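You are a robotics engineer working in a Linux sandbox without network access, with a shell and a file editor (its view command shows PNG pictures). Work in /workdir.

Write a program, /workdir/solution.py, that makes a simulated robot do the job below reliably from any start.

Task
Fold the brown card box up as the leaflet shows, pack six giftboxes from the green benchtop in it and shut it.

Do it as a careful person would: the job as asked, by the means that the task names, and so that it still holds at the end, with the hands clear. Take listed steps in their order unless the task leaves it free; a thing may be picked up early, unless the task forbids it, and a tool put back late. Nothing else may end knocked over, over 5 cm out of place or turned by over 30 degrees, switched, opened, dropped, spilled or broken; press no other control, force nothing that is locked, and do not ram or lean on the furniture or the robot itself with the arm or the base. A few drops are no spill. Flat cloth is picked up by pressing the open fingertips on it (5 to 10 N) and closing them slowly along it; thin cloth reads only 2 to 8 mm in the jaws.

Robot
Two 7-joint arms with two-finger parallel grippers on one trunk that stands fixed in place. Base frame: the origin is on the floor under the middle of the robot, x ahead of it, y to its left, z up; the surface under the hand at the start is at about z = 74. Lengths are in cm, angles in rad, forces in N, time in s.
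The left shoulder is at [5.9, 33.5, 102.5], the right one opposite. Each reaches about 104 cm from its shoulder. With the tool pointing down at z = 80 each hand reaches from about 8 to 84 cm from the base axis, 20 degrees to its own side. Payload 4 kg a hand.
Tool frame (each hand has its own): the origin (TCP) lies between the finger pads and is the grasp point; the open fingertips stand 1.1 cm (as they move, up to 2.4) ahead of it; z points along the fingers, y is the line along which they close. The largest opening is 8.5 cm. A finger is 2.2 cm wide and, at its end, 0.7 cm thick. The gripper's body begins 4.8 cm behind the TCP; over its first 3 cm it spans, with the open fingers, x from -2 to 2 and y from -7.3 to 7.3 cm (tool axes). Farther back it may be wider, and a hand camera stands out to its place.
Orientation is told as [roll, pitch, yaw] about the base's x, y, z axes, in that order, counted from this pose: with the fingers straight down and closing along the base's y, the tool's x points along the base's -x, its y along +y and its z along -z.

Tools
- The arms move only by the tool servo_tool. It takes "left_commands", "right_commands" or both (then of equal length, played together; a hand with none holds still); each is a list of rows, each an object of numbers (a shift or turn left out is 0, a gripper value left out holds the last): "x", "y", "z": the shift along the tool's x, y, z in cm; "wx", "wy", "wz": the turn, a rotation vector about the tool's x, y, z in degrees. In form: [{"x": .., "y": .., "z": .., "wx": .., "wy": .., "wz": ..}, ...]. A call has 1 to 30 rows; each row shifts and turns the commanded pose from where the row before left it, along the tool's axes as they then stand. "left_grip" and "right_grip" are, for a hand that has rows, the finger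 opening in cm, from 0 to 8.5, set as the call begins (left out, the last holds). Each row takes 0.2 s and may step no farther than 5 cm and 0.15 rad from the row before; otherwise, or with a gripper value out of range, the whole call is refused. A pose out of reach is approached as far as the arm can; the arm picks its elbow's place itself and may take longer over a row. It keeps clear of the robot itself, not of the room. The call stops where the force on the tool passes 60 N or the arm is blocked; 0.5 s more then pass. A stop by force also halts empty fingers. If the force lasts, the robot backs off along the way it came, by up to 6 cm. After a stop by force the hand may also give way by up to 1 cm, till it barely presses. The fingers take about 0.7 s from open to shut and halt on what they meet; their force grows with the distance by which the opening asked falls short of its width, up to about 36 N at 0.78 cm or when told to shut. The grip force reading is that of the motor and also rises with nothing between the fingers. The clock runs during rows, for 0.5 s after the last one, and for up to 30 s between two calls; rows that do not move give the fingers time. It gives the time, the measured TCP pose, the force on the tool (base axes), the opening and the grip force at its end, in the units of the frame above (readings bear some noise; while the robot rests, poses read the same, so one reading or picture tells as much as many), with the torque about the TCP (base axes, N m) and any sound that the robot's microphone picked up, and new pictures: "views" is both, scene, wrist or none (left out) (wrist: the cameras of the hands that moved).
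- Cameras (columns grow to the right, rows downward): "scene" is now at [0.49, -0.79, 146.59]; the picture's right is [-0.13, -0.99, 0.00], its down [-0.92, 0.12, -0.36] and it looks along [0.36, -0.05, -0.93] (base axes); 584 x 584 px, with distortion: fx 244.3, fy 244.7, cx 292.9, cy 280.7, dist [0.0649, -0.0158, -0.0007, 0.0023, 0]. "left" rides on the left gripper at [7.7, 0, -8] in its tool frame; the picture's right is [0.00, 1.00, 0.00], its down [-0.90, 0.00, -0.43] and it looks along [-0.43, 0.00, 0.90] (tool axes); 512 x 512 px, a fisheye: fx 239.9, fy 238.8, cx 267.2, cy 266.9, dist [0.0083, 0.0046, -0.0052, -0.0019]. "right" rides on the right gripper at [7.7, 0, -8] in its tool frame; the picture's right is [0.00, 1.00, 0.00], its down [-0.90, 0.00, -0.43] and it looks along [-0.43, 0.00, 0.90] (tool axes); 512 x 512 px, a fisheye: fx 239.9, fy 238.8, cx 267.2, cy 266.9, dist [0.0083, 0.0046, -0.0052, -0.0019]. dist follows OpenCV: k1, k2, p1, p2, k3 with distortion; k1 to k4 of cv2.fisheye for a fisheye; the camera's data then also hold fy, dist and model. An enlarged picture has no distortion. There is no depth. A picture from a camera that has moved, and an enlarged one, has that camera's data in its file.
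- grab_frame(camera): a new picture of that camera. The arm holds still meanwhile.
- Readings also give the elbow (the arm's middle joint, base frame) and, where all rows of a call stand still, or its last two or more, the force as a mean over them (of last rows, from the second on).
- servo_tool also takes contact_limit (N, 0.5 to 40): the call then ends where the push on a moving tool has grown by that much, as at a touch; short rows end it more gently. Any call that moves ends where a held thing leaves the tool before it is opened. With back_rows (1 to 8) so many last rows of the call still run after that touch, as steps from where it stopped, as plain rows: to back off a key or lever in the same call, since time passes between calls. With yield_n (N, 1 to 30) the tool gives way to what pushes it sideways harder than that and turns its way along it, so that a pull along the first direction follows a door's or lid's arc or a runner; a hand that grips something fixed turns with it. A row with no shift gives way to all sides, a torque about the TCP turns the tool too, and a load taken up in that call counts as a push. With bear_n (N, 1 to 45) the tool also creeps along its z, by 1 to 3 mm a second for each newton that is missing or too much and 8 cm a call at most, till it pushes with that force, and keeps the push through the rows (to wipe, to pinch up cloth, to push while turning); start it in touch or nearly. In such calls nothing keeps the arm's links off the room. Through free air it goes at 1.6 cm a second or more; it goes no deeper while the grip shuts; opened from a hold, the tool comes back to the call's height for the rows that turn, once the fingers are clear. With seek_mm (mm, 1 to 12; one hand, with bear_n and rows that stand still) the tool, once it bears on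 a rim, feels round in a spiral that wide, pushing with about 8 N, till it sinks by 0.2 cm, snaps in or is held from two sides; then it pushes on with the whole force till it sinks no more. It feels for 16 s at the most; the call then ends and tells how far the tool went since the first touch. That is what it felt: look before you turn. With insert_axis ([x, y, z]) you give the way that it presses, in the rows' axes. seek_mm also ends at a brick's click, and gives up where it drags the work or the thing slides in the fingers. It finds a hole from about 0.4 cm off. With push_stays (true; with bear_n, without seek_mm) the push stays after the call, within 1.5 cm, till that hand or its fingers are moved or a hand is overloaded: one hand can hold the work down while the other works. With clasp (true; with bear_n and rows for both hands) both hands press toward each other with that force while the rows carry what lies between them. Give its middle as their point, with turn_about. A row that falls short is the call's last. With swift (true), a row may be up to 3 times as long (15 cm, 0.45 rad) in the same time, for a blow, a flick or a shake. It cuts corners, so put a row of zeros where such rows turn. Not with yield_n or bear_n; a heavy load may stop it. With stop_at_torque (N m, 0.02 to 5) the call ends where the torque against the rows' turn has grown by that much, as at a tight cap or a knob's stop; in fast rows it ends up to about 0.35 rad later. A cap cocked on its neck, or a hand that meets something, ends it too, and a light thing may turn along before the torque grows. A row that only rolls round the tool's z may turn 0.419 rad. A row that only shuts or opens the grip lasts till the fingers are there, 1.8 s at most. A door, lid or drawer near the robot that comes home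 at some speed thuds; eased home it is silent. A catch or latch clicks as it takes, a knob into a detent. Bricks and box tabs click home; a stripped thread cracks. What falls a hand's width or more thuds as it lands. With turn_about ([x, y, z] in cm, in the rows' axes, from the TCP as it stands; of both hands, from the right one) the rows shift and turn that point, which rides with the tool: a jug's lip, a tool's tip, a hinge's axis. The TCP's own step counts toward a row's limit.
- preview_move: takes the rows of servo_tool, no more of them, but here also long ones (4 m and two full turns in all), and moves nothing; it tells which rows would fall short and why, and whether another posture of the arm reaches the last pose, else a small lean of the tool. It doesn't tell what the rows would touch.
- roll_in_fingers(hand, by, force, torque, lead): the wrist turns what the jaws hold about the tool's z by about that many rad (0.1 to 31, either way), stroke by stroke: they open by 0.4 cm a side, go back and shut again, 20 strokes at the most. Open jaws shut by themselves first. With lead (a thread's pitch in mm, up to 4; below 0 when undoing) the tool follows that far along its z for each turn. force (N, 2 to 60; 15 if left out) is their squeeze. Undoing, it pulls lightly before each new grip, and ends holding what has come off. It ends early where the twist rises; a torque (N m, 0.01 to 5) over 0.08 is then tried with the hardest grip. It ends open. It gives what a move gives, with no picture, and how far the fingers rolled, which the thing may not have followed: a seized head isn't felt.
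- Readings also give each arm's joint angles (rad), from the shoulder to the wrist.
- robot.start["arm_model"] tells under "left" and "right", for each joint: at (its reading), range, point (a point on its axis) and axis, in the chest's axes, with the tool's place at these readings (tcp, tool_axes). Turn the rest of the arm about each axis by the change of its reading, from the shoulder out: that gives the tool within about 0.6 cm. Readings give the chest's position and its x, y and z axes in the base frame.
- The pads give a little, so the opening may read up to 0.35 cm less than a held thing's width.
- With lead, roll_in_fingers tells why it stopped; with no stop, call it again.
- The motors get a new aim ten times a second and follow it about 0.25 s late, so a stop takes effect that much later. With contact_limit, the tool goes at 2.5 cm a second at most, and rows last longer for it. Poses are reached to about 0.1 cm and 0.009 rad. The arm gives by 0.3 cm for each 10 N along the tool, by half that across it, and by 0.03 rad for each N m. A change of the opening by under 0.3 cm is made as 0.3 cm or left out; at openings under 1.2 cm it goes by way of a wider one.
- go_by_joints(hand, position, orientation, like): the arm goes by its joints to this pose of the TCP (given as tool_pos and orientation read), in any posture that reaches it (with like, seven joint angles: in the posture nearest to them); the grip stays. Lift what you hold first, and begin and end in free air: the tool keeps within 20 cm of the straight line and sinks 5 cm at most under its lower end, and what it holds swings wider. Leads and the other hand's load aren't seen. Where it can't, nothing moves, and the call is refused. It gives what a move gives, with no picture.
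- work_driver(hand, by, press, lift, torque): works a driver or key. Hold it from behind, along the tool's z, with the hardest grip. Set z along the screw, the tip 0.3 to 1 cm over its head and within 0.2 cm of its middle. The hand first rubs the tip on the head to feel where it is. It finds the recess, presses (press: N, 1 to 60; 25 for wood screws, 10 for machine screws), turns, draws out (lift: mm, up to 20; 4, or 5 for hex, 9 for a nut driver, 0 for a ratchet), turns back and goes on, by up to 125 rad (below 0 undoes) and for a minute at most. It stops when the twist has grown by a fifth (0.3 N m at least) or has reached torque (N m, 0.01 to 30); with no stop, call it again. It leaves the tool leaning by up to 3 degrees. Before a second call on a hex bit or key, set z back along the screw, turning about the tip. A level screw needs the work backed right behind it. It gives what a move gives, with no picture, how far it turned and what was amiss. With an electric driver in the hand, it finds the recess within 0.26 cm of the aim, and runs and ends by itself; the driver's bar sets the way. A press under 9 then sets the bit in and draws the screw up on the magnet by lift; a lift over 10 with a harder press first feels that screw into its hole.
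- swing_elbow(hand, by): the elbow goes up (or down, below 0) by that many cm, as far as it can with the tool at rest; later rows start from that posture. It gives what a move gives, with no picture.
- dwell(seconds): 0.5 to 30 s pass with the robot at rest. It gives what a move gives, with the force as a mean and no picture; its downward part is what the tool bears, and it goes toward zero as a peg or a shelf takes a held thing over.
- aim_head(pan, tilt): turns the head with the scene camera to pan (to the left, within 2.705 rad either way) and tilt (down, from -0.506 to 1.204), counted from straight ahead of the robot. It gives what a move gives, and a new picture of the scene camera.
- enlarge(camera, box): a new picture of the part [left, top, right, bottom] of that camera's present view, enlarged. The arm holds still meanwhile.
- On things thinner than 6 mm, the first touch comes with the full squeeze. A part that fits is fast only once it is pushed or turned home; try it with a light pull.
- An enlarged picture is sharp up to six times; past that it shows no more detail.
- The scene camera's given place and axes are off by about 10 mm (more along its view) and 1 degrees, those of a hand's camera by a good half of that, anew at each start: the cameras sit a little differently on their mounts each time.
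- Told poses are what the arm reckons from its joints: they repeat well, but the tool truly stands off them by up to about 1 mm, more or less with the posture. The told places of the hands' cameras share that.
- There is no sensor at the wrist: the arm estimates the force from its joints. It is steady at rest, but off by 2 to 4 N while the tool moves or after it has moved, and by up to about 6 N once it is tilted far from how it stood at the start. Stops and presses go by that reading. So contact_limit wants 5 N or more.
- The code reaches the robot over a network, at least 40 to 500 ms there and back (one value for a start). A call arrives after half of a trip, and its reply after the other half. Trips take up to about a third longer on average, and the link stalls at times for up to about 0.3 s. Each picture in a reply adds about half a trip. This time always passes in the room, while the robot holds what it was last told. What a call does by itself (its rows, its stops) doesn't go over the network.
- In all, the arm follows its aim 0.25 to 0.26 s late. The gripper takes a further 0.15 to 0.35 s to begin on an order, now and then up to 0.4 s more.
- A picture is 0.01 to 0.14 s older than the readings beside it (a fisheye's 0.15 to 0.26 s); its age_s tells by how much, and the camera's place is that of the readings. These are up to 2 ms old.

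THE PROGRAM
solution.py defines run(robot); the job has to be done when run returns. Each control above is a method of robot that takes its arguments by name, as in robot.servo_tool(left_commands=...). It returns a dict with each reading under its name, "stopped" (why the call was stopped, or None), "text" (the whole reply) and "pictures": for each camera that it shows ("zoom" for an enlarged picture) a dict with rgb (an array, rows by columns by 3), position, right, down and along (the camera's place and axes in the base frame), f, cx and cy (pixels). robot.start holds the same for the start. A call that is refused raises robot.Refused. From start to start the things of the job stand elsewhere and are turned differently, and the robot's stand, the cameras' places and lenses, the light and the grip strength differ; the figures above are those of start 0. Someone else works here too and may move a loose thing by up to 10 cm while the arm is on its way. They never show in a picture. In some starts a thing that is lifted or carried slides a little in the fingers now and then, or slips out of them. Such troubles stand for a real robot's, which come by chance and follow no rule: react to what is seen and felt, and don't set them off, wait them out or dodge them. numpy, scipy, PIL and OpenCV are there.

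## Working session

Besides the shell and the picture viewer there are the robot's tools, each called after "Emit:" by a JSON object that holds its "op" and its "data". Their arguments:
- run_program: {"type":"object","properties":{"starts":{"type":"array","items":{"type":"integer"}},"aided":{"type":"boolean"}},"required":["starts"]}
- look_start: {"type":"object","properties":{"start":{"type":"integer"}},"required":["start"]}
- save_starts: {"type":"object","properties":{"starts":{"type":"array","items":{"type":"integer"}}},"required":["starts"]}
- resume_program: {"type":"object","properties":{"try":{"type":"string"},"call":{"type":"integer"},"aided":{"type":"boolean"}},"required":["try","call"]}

Start 0 reads:
t: 0.0
left_tool_pos: [48.0, 25.46, 102.01]
left_orientation: [0.0, -0.002, 0.0]
left_force: [0.0, 0.0, 0.0]
left_ft_torque: [0.0, 0.0, 0.0]
left_width: 8.52
left_gripper_force: 0.0
left_joint angles: [-0.185, 0.353, -0.503, 1.562, 0.175, 1.272, 2.8]
left_elbow: [19.9, 36.2, 142.1]
right_tool_pos: [52.15, -15.29, 98.46]
right_orientation: [0.0, 0.0, 0.0]
right_force: [0.0, 0.0, 0.0]
right_ft_torque: [0.0, 0.0, 0.0]
right_width: 8.52
right_gripper_force: 0.1
right_joint angles: [0.014, 0.559, -0.588, 1.4, 0.312, 1.276, 2.52]
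right_elbow: [28.0, -33.4, 138.39]
chest position: [0.01, -0.01, 102.5]
chest axes: [[1.0, 0.0, 0.0], [0.0, 1.0, 0.0], [0.0, 0.0, 1.0]]
head pan, tilt: [-0.129, 1.201]
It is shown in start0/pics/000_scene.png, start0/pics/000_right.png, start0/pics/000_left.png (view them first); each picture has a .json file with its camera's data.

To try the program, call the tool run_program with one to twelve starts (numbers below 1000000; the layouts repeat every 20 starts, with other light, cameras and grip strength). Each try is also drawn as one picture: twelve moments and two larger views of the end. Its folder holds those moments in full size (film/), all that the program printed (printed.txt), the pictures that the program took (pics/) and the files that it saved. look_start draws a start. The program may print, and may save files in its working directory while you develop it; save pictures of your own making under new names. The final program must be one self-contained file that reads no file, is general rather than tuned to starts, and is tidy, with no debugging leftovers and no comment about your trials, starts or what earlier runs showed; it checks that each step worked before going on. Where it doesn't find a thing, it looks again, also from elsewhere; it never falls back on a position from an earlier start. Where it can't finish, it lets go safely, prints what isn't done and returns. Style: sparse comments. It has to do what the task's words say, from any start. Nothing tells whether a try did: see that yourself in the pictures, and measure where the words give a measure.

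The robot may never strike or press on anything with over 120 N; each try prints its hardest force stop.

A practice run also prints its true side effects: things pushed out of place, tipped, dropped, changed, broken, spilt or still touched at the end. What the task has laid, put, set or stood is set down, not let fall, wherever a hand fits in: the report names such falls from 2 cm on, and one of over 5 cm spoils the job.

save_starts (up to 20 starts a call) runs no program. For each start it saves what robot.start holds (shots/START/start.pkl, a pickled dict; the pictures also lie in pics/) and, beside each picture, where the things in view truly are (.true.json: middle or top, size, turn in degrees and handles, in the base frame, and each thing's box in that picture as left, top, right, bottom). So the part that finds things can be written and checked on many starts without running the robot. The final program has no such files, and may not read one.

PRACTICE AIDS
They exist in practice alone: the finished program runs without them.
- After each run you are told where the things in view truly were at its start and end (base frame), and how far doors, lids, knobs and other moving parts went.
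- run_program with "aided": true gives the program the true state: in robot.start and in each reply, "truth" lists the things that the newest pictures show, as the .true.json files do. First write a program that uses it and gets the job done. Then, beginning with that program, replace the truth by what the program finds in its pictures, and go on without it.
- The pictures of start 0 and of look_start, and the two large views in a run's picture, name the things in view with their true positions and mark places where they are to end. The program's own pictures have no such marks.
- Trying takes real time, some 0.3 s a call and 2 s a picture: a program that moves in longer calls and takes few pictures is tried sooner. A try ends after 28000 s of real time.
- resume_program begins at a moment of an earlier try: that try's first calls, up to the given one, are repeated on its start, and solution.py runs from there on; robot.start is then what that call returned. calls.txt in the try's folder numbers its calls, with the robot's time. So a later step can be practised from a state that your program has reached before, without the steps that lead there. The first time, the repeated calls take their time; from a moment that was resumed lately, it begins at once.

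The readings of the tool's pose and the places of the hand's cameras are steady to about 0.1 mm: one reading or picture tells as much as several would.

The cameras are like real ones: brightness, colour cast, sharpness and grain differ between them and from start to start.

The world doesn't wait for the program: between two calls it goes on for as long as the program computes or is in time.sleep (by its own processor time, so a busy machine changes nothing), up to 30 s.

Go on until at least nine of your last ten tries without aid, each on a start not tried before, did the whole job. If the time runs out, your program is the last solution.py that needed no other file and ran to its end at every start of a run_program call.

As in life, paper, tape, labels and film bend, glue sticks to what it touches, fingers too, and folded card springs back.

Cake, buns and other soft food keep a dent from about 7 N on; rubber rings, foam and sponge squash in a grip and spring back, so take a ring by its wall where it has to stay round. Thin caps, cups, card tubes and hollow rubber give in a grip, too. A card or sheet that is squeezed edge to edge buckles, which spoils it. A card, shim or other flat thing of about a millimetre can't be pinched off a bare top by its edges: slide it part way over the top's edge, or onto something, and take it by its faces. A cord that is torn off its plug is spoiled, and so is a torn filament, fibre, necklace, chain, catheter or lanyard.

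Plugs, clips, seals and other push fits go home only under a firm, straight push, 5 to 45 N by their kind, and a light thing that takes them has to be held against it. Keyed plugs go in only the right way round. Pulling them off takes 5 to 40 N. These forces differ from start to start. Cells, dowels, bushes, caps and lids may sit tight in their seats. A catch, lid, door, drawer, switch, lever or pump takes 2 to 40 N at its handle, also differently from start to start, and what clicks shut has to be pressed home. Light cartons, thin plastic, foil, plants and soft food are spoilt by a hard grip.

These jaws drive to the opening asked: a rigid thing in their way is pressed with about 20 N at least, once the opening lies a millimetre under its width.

```bash
cd /workdir; ls -laR . | head -50; cat start0/pics/*.json; nproc; free -g; python3 -V
```

```text
.:
total 16
drwxr-xr-x  4 agent agent 4096 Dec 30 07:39 .
drwxr-xr-x 22 root  root  4096 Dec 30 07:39 ..
drwxr-xr-x  2 agent agent 4096 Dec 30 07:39 pics
drwxr-xr-x  3 agent agent 4096 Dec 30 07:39 start0

./pics:
total 8
drwxr-xr-x 2 agent agent 4096 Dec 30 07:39 .
drwxr-xr-x 4 agent agent 4096 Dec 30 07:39 ..

./start0:
total 12
drwxr-xr-x 3 agent agent 4096 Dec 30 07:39 .
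drwxr-xr-x 4 agent agent 4096 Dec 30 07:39 ..
drwxr-xr-x 2 agent agent 4096 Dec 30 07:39 pics

./start0/pics:
total 1300
drwxr-xr-x 2 agent agent   4096 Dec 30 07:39 .
drwxr-xr-x 3 agent agent   4096 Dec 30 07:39 ..
-rw-r--r-- 1 agent agent    271 Jan  1  1970 000_left.json
-rw-r--r-- 1 agent agent 419671 Jan  1  1970 000_left.png
-rw-r--r-- 1 agent agent    272 Jan  1  1970 000_right.json
-rw-r--r-- 1 agent agent 368985 Jan  1  1970 000_right.png
-rw-r--r-- 1 agent agent    274 Jan  1  1970 000_scene.json
-rw-r--r-- 1 agent agent 515078 Jan  1  1970 000_scene.png
{"position": [40.36, 25.32, 109.97], "right": [0.0002, 1.0, -0.0023], "down": [0.9021, 0.0008, 0.4315], "along": [0.4315, -0.0022, -0.9021], "f": 239.9, "cx": 267.2, "cy": 266.9, "fy": 238.8, "dist": [0.0083, 0.0046, -0.0052, -0.0019], "model": "fisheye", "age_s": 0.207}{"position": [44.5, -15.26, 106.48], "right": [-0.0001, 1.0, -0.0017], "down": [0.9027, 0.0008, 0.4302], "along": [0.4302, -0.0015, -0.9027], "f": 239.9, "cx": 267.2, "cy": 266.9, "fy": 238.8, "dist": [0.0083, 0.0046, -0.0052, -0.0019], "model": "fisheye", "age_s": 0.205}{"position": [0.49, -0.79, 146.59], "right": [-0.1281, -0.9918, 0.0], "down": [-0.9244, 0.1194, -0.3624], "along": [0.3594, -0.0464, -0.932], "f": 244.3, "cx": 292.9, "cy": 280.7, "fy": 244.7, "dist": [0.0649, -0.0158, -0.0007, 0.0023, 0], "model": "radial", "age_s": 0.029}2
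               total        used        free      shared  buff/cache   available
Mem:               3           0           3           0           0           3
Swap:              0           0           0
Python 3.13.15
```

View /workdir/start0/pics/000_scene.png

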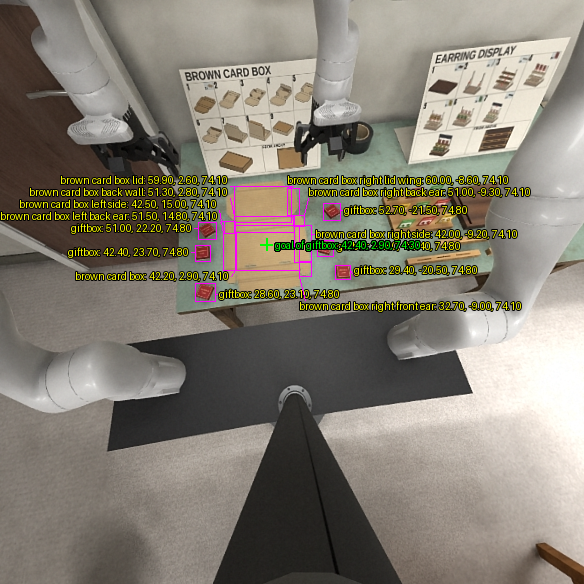

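View /workdir/start0/pics/000_right.png

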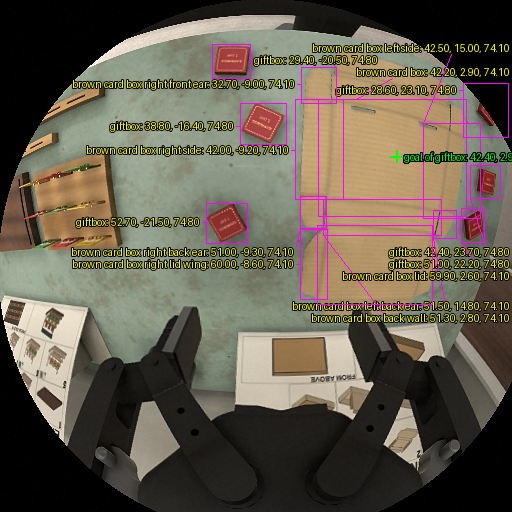

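View /workdir/start0/pics/000_left.png

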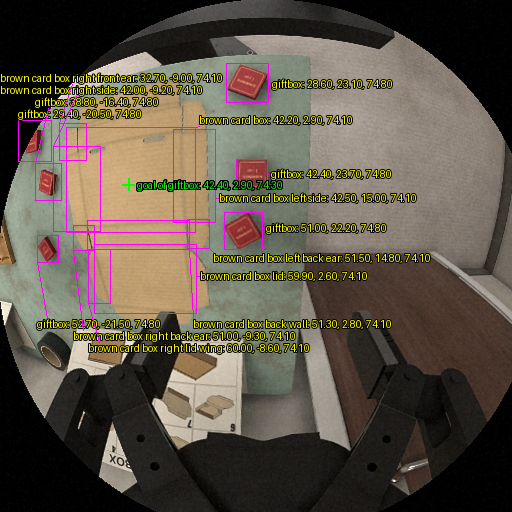

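Emit:
{"op": "save_starts", "data": {"starts": [0,1,2,3,4,5,6,7,8,9,10,11,12,13,14,15,16,17,18,19]}}

```text
shots/0: start.pkl, pics/000_scene.true.json, pics/000_right.true.json, pics/000_left.true.json
shots/1: start.pkl, pics/000_scene.true.json, pics/000_right.true.json, pics/000_left.true.json
shots/2: start.pkl, pics/000_scene.true.json, pics/000_right.true.json, pics/000_left.true.json
shots/3: start.pkl, pics/000_scene.true.json, pics/000_right.true.json, pics/000_left.true.json
shots/4: start.pkl, pics/000_scene.true.json, pics/000_right.true.json, pics/000_left.true.json
shots/5: start.pkl, pics/000_scene.true.json, pics/000_right.true.json, pics/000_left.true.json
shots/6: start.pkl, pics/000_scene.true.json, pics/000_right.true.json, pics/000_left.true.json
shots/7: start.pkl, pics/000_scene.true.json, pics/000_right.true.json, pics/000_left.true.json
shots/8: start.pkl, pics/000_scene.true.json, pics/000_right.true.json, pics/000_left.true.json
shots/9: start.pkl, pics/000_scene.true.json, pics/000_right.true.json, pics/000_left.true.json
shots/10: start.pkl, pics/000_scene.true.json, pics/000_right.true.json, pics/000_left.true.json
shots/11: start.pkl, pics/000_scene.true.json, pics/000_right.true.json, pics/000_left.true.json
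shots/12: start.pkl, pics/000_scene.true.json, pics/000_right.true.json, pics/000_left.true.json
shots/13: start.pkl, pics/000_scene.true.json, pics/000_right.true.json, pics/000_left.true.json
shots/14: start.pkl, pics/000_scene.true.json, pics/000_right.true.json, pics/000_left.true.json
shots/15: start.pkl, pics/000_scene.true.json, pics/000_right.true.json, pics/000_left.true.json
shots/16: start.pkl, pics/000_scene.true.json, pics/000_right.true.json, pics/000_left.true.json
shots/17: start.pkl, pics/000_scene.true.json, pics/000_right.true.json, pics/000_left.true.json
shots/18: start.pkl, pics/000_scene.true.json, pics/000_right.true.json, pics/000_left.true.json
shots/19: start.pkl, pics/000_scene.true.json, pics/000_right.true.json, pics/000_left.true.json
```

```bash
cd /workdir; ls -R shots | head -30; cat shots/0/pics/*scene*.true.json; python3 -c "
import pickle
d=pickle.load(open('shots/0/start.pkl','rb'))
for k,v in d.items():
    if k=='pictures':
        for c,p in v.items(): print(c,{a:b for a,b in p.items() if a!='rgb'})
    else: print(k,v)
"; pip list 2>/dev/null
```

```text
shots:
0
1
10
11
12
13
14
15
16
17
18
19
2
3
4
5
6
7
8
9

shots/0:
pics
start.pkl

shots/0/pics:
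000_left.json
000_left.png
000_left.true.json
{"time_s": 0.0, "things": [{"name": "brown card box", "centre": [42.2, 2.9, 74.1], "size": [20.3, 14.3, 0.3], "yaw": -91.0, "tilt": 0, "foot_top_z": [74.0, 74.3], "box": [235, 225, 299, 270]}, {"name": "giftbox", "centre": [28.6, 23.1, 74.8], "size": [4.2, 4.2, 1.6], "yaw": -115.0, "tilt": 0, "foot_top_z": [74.0, 75.6], "box": [195, 283, 215, 301]}, {"name": "brown card box inside", "top": [42.4, 2.9, 74.3], "size": [17.6, 10.6], "yaw": -91.0}, {"name": "giftbox", "centre": [42.4, 23.7, 74.8], "size": [4.2, 4.2, 1.6], "yaw": -90.0, "tilt": 0, "foot_top_z": [74.0, 75.6], "box": [195, 245, 210, 261]}, {"name": "giftbox", "centre": [52.7, -21.5, 74.8], "size": [4.2, 4.2, 1.6], "yaw": -63.0, "tilt": 0, "foot_top_z": [74.0, 75.6], "box": [323, 203, 340, 220]}, {"name": "giftbox", "centre": [29.4, -20.5, 74.8], "size": [4.2, 4.2, 1.6], "yaw": -96.0, "tilt": 0, "foot_top_z": [74.0, 75.6], "box": [335, 265, 350, 279]}, {"name": "giftbox", "centre": [51.0, 22.2, 74.8], "size": [4.2, 4.2, 1.6], "yaw": -61.0, "tilt": 0, "foot_top_z": [74.0, 75.6], "box": [198, 222, 216, 239]}, {"name": "giftbox", "centre": [38.8, -16.4, 74.8], "size": [4.2, 4.2, 1.6], "yaw": -116.0, "tilt": 0, "foot_top_z": [74.0, 75.6], "box": [317, 240, 333, 256]}, {"name": "brown card box right back ear", "centre": [51.0, -9.3, 74.1], "handles": [[52.7, -9.0, 74.1]], "moves": "turns", "axis": [-0.02, -1.0, 0.0], "pivot": [48.8, -9.4, 74.1], "now": 0.0, "shut_open": [90.0, 0.0], "box": [293, 215, 304, 226]}, {"name": "brown card box right lid wing", "centre": [60.0, -8.6, 74.1], "handles": [[60.8, -9.4, 74.1]], "moves": "turns", "axis": [-1.0, 0.02, 0.0], "pivot": [59.8, -7.1, 74.1], "now": 0.0, "shut_open": [90.0, 0.0], "box": [287, 188, 299, 215]}, {"name": "brown card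 box right side", "centre": [42.0, -9.2, 74.1], "moves": "turns", "axis": [-1.0, 0.02, 0.0], "pivot": [42.0, -7.2, 74.1], "now": 0.0, "shut_open": [90.0, 0.0], "box": [294, 225, 311, 262]}, {"name": "brown card box left back ear", "centre": [51.5, 14.8, 74.1], "handles": [[53.1, 14.0, 74.1]], "moves": "turns", "axis": [-0.02, -1.0, 0.0], "pivot": [49.3, 15.0, 74.1], "now": 0.0, "shut_open": [90.0, 0.0], "box": [224, 221, 235, 233]}, {"name": "brown card box left side", "centre": [42.5, 15.0, 74.1], "moves": "turns", "axis": [1.0, -0.02, 0.0], "pivot": [42.4, 13.1, 74.1], "now": 0.0, "shut_open": [90.0, 0.0], "box": [223, 233, 236, 270]}, {"name": "brown card box back wall", "centre": [51.3, 2.8, 74.1], "moves": "turns", "axis": [-0.02, -1.0, 0.0], "pivot": [49.4, 2.8, 74.1], "now": -0.0, "shut_open": [90.0, 0.0], "box": [234, 216, 294, 232]}, {"name": "brown card box lid", "centre": [59.9, 2.6, 74.1], "moves": "turns", "axis": [-0.02, -1.0, 0.0], "pivot": [53.3, 2.7, 74.1], "now": 0.0, "shut_open": [90.0, 0.0], "box": [234, 186, 291, 222]}, {"name": "brown card box right front ear", "centre": [32.7, -9.0, 74.1], "handles": [[30.9, -8.5, 74.1]], "moves": "turns", "axis": [0.02, 1.0, 0.0], "pivot": [35.2, -9.1, 74.1], "now": 0.0, "shut_open": [90.0, 0.0], "box": [299, 261, 311, 276]}]}stopped None
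text t: 0.0
left_tool_pos: [48.0, 25.46, 102.01]
left_orientation: [0.0, -0.002, 0.0]
left_force: [0.0, 0.0, 0.0]
left_ft_torque: [0.0, 0.0, 0.0]
left_width: 8.52
left_gripper_force: 0.0
left_joint angles: [-0.185, 0.353, -0.503, 1.562, 0.175, 1.272, 2.8]
left_elbow: [19.9, 36.2, 142.1]
right_tool_pos: [52.15, -15.29, 98.46]
right_orientation: [0.0, 0.0, 0.0]
right_force: [0.0, 0.0, 0.0]
right_ft_torque: [0.0, 0.0, 0.0]
right_width: 8.52
right_gripper_force: 0.1
right_joint angles: [0.014, 0.559, -0.588, 1.4, 0.312, 1.276, 2.52]
right_elbow: [28.0, -33.4, 138.39]
chest position: [0.01, -0.01, 102.5]
chest axes: [[1.0, 0.0, 0.0], [0.0, 1.0, 0.0], [0.0, 0.0, 1.0]]
head pan, tilt: [-0.129, 1.201]
t 0.0
left_tool_pos [48.0, 25.46, 102.01]
left_orientation [0.0, -0.002, 0.0]
left_force [0.0, 0.0, 0.0]
left_ft_torque [0.0, 0.0, 0.0]
left_width 8.52
left_gripper_force 0.0
left_joint angles [-0.185, 0.353, -0.503, 1.562, 0.175, 1.272, 2.8]
left_elbow [19.9, 36.2, 142.1]
right_tool_pos [52.15, -15.29, 98.46]
right_orientation [0.0, 0.0, 0.0]
right_force [0.0, 0.0, 0.0]
right_ft_torque [0.0, 0.0, 0.0]
right_width 8.52
right_gripper_force 0.1
right_joint angles [0.014, 0.559, -0.588, 1.4, 0.312, 1.276, 2.52]
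right_elbow [28.0, -33.4, 138.39]
chest position [0.01, -0.01, 102.5]
chest axes [[1.0, 0.0, 0.0], [0.0, 1.0, 0.0], [0.0, 0.0, 1.0]]
head pan, tilt [-0.129, 1.201]
scene {'position': array([  0.49,  -0.79, 146.59]), 'right': array([-0.1281, -0.9918,  0.    ]), 'down': array([-0.9244,  0.1194, -0.3624]), 'along': array([ 0.3594, -0.0464, -0.932 ]), 'f': 244.3, 'cx': 292.9, 'cy': 280.7, 'fy': 244.7, 'dist': array([ 0.0649, -0.0158, -0.0007,  0.0023,  0.    ]), 'model': 'radial', 'age_s': 0.029}
right {'position': array([ 44.5 , -15.26, 106.48]), 'right': array([-1.0e-04,  1.0e+00, -1.7e-03]), 'down': array([9.027e-01, 8.000e-04, 4.302e-01]), 'along': array([ 0.4302, -0.0015, -0.9027]), 'f': 239.9, 'cx': 267.2, 'cy': 266.9, 'fy': 238.8, 'dist': array([ 0.0083,  0.0046, -0.0052, -0.0019]), 'model': 'fisheye', 'age_s': 0.205}
left {'position': array([ 40.36,  25.32, 109.97]), 'right': array([ 2.0e-04,  1.0e+00, -2.3e-03]), 'down': array([9.021e-01, 8.000e-04, 4.315e-01]), 'along': array([ 0.4315, -0.0022, -0.9021]), 'f': 239.9, 'cx': 267.2, 'cy': 266.9, 'fy': 238.8, 'dist': array([ 0.0083,  0.0046, -0.0052, -0.0019]), 'model': 'fisheye', 'age_s': 0.207}
arm_model {'left': {'at': [-0.185, 0.35186, -0.50213, 1.56172, 0.17401, 1.27165, 2.79968], 'range': [[-3.05433, 3.05433], [-2.19911, 2.19911], [-3.05433, 3.05433], [0.03491, 2.53073], [-3.05433, 3.05433], [-2.04204, 2.04204], [-3.05433, 3.05433]], 'point': [[6.0, 33.0, -12.84], [5.9, 33.53, 0.0], [12.91, 35.49, 19.75], [19.86, 36.22, 39.6], [38.45, 28.93, 33.59], [47.98, 25.51, 30.48], [47.99, 25.48, 13.74]], 'axis': [[0.0, 0.0, -1.0], [-0.184, 0.9829, 0.0], [0.3388, 0.0634, 0.9387], [0.2828, 0.9447, -0.1659], [0.9004, -0.321, -0.2935], [0.3357, 0.942, -0.0004], [0.0011, -0.0008, -1.0]], 'slides': [False, False, False, False,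 False, False, False], 'tcp': [48.01, 25.47, -0.47], 'tool_axes': [[-1.0, 0.0004, -0.0011], [0.0004, 1.0, -0.0008], [0.0011, -0.0008, -1.0]]}, 'right': {'at': [0.01326, 0.55833, -0.58783, 1.4001, 0.31189, 1.27601, 2.5206], 'range': [[-3.05433, 3.05433], [-2.19911, 2.19911], [-3.05433, 3.05433], [0.03491, 2.53073], [-3.05433, 3.05433], [-2.04204, 2.04204], [-3.05433, 3.05433]], 'point': [[6.0, -33.0, -12.84], [6.01, -33.54, 0.0], [17.16, -34.03, 17.84], [28.0, -33.35, 35.87], [43.91, -21.22, 30.01], [52.14, -15.31, 26.94], [52.14, -15.29, 10.19]], 'axis': [[0.0, 0.0, 1.0], [-0.0132, 0.9999, 0.0], [-0.5297, -0.007, -0.8482], [-0.4813, 0.8259, 0.2937], [-0.7783, -0.5568, 0.2903], [-0.5818, 0.8133, 0.0001], [-0.0001, -0.0002, 1.0]], 'slides': [False, False, False, False, False, False, False], 'tcp': [52.14, -15.29, -4.01], 'tool_axes': [[-1.0, 0.0001, -0.0001], [0.0001, 1.0, 0.0002], [0.0001, 0.0002, -1.0]]}}
```

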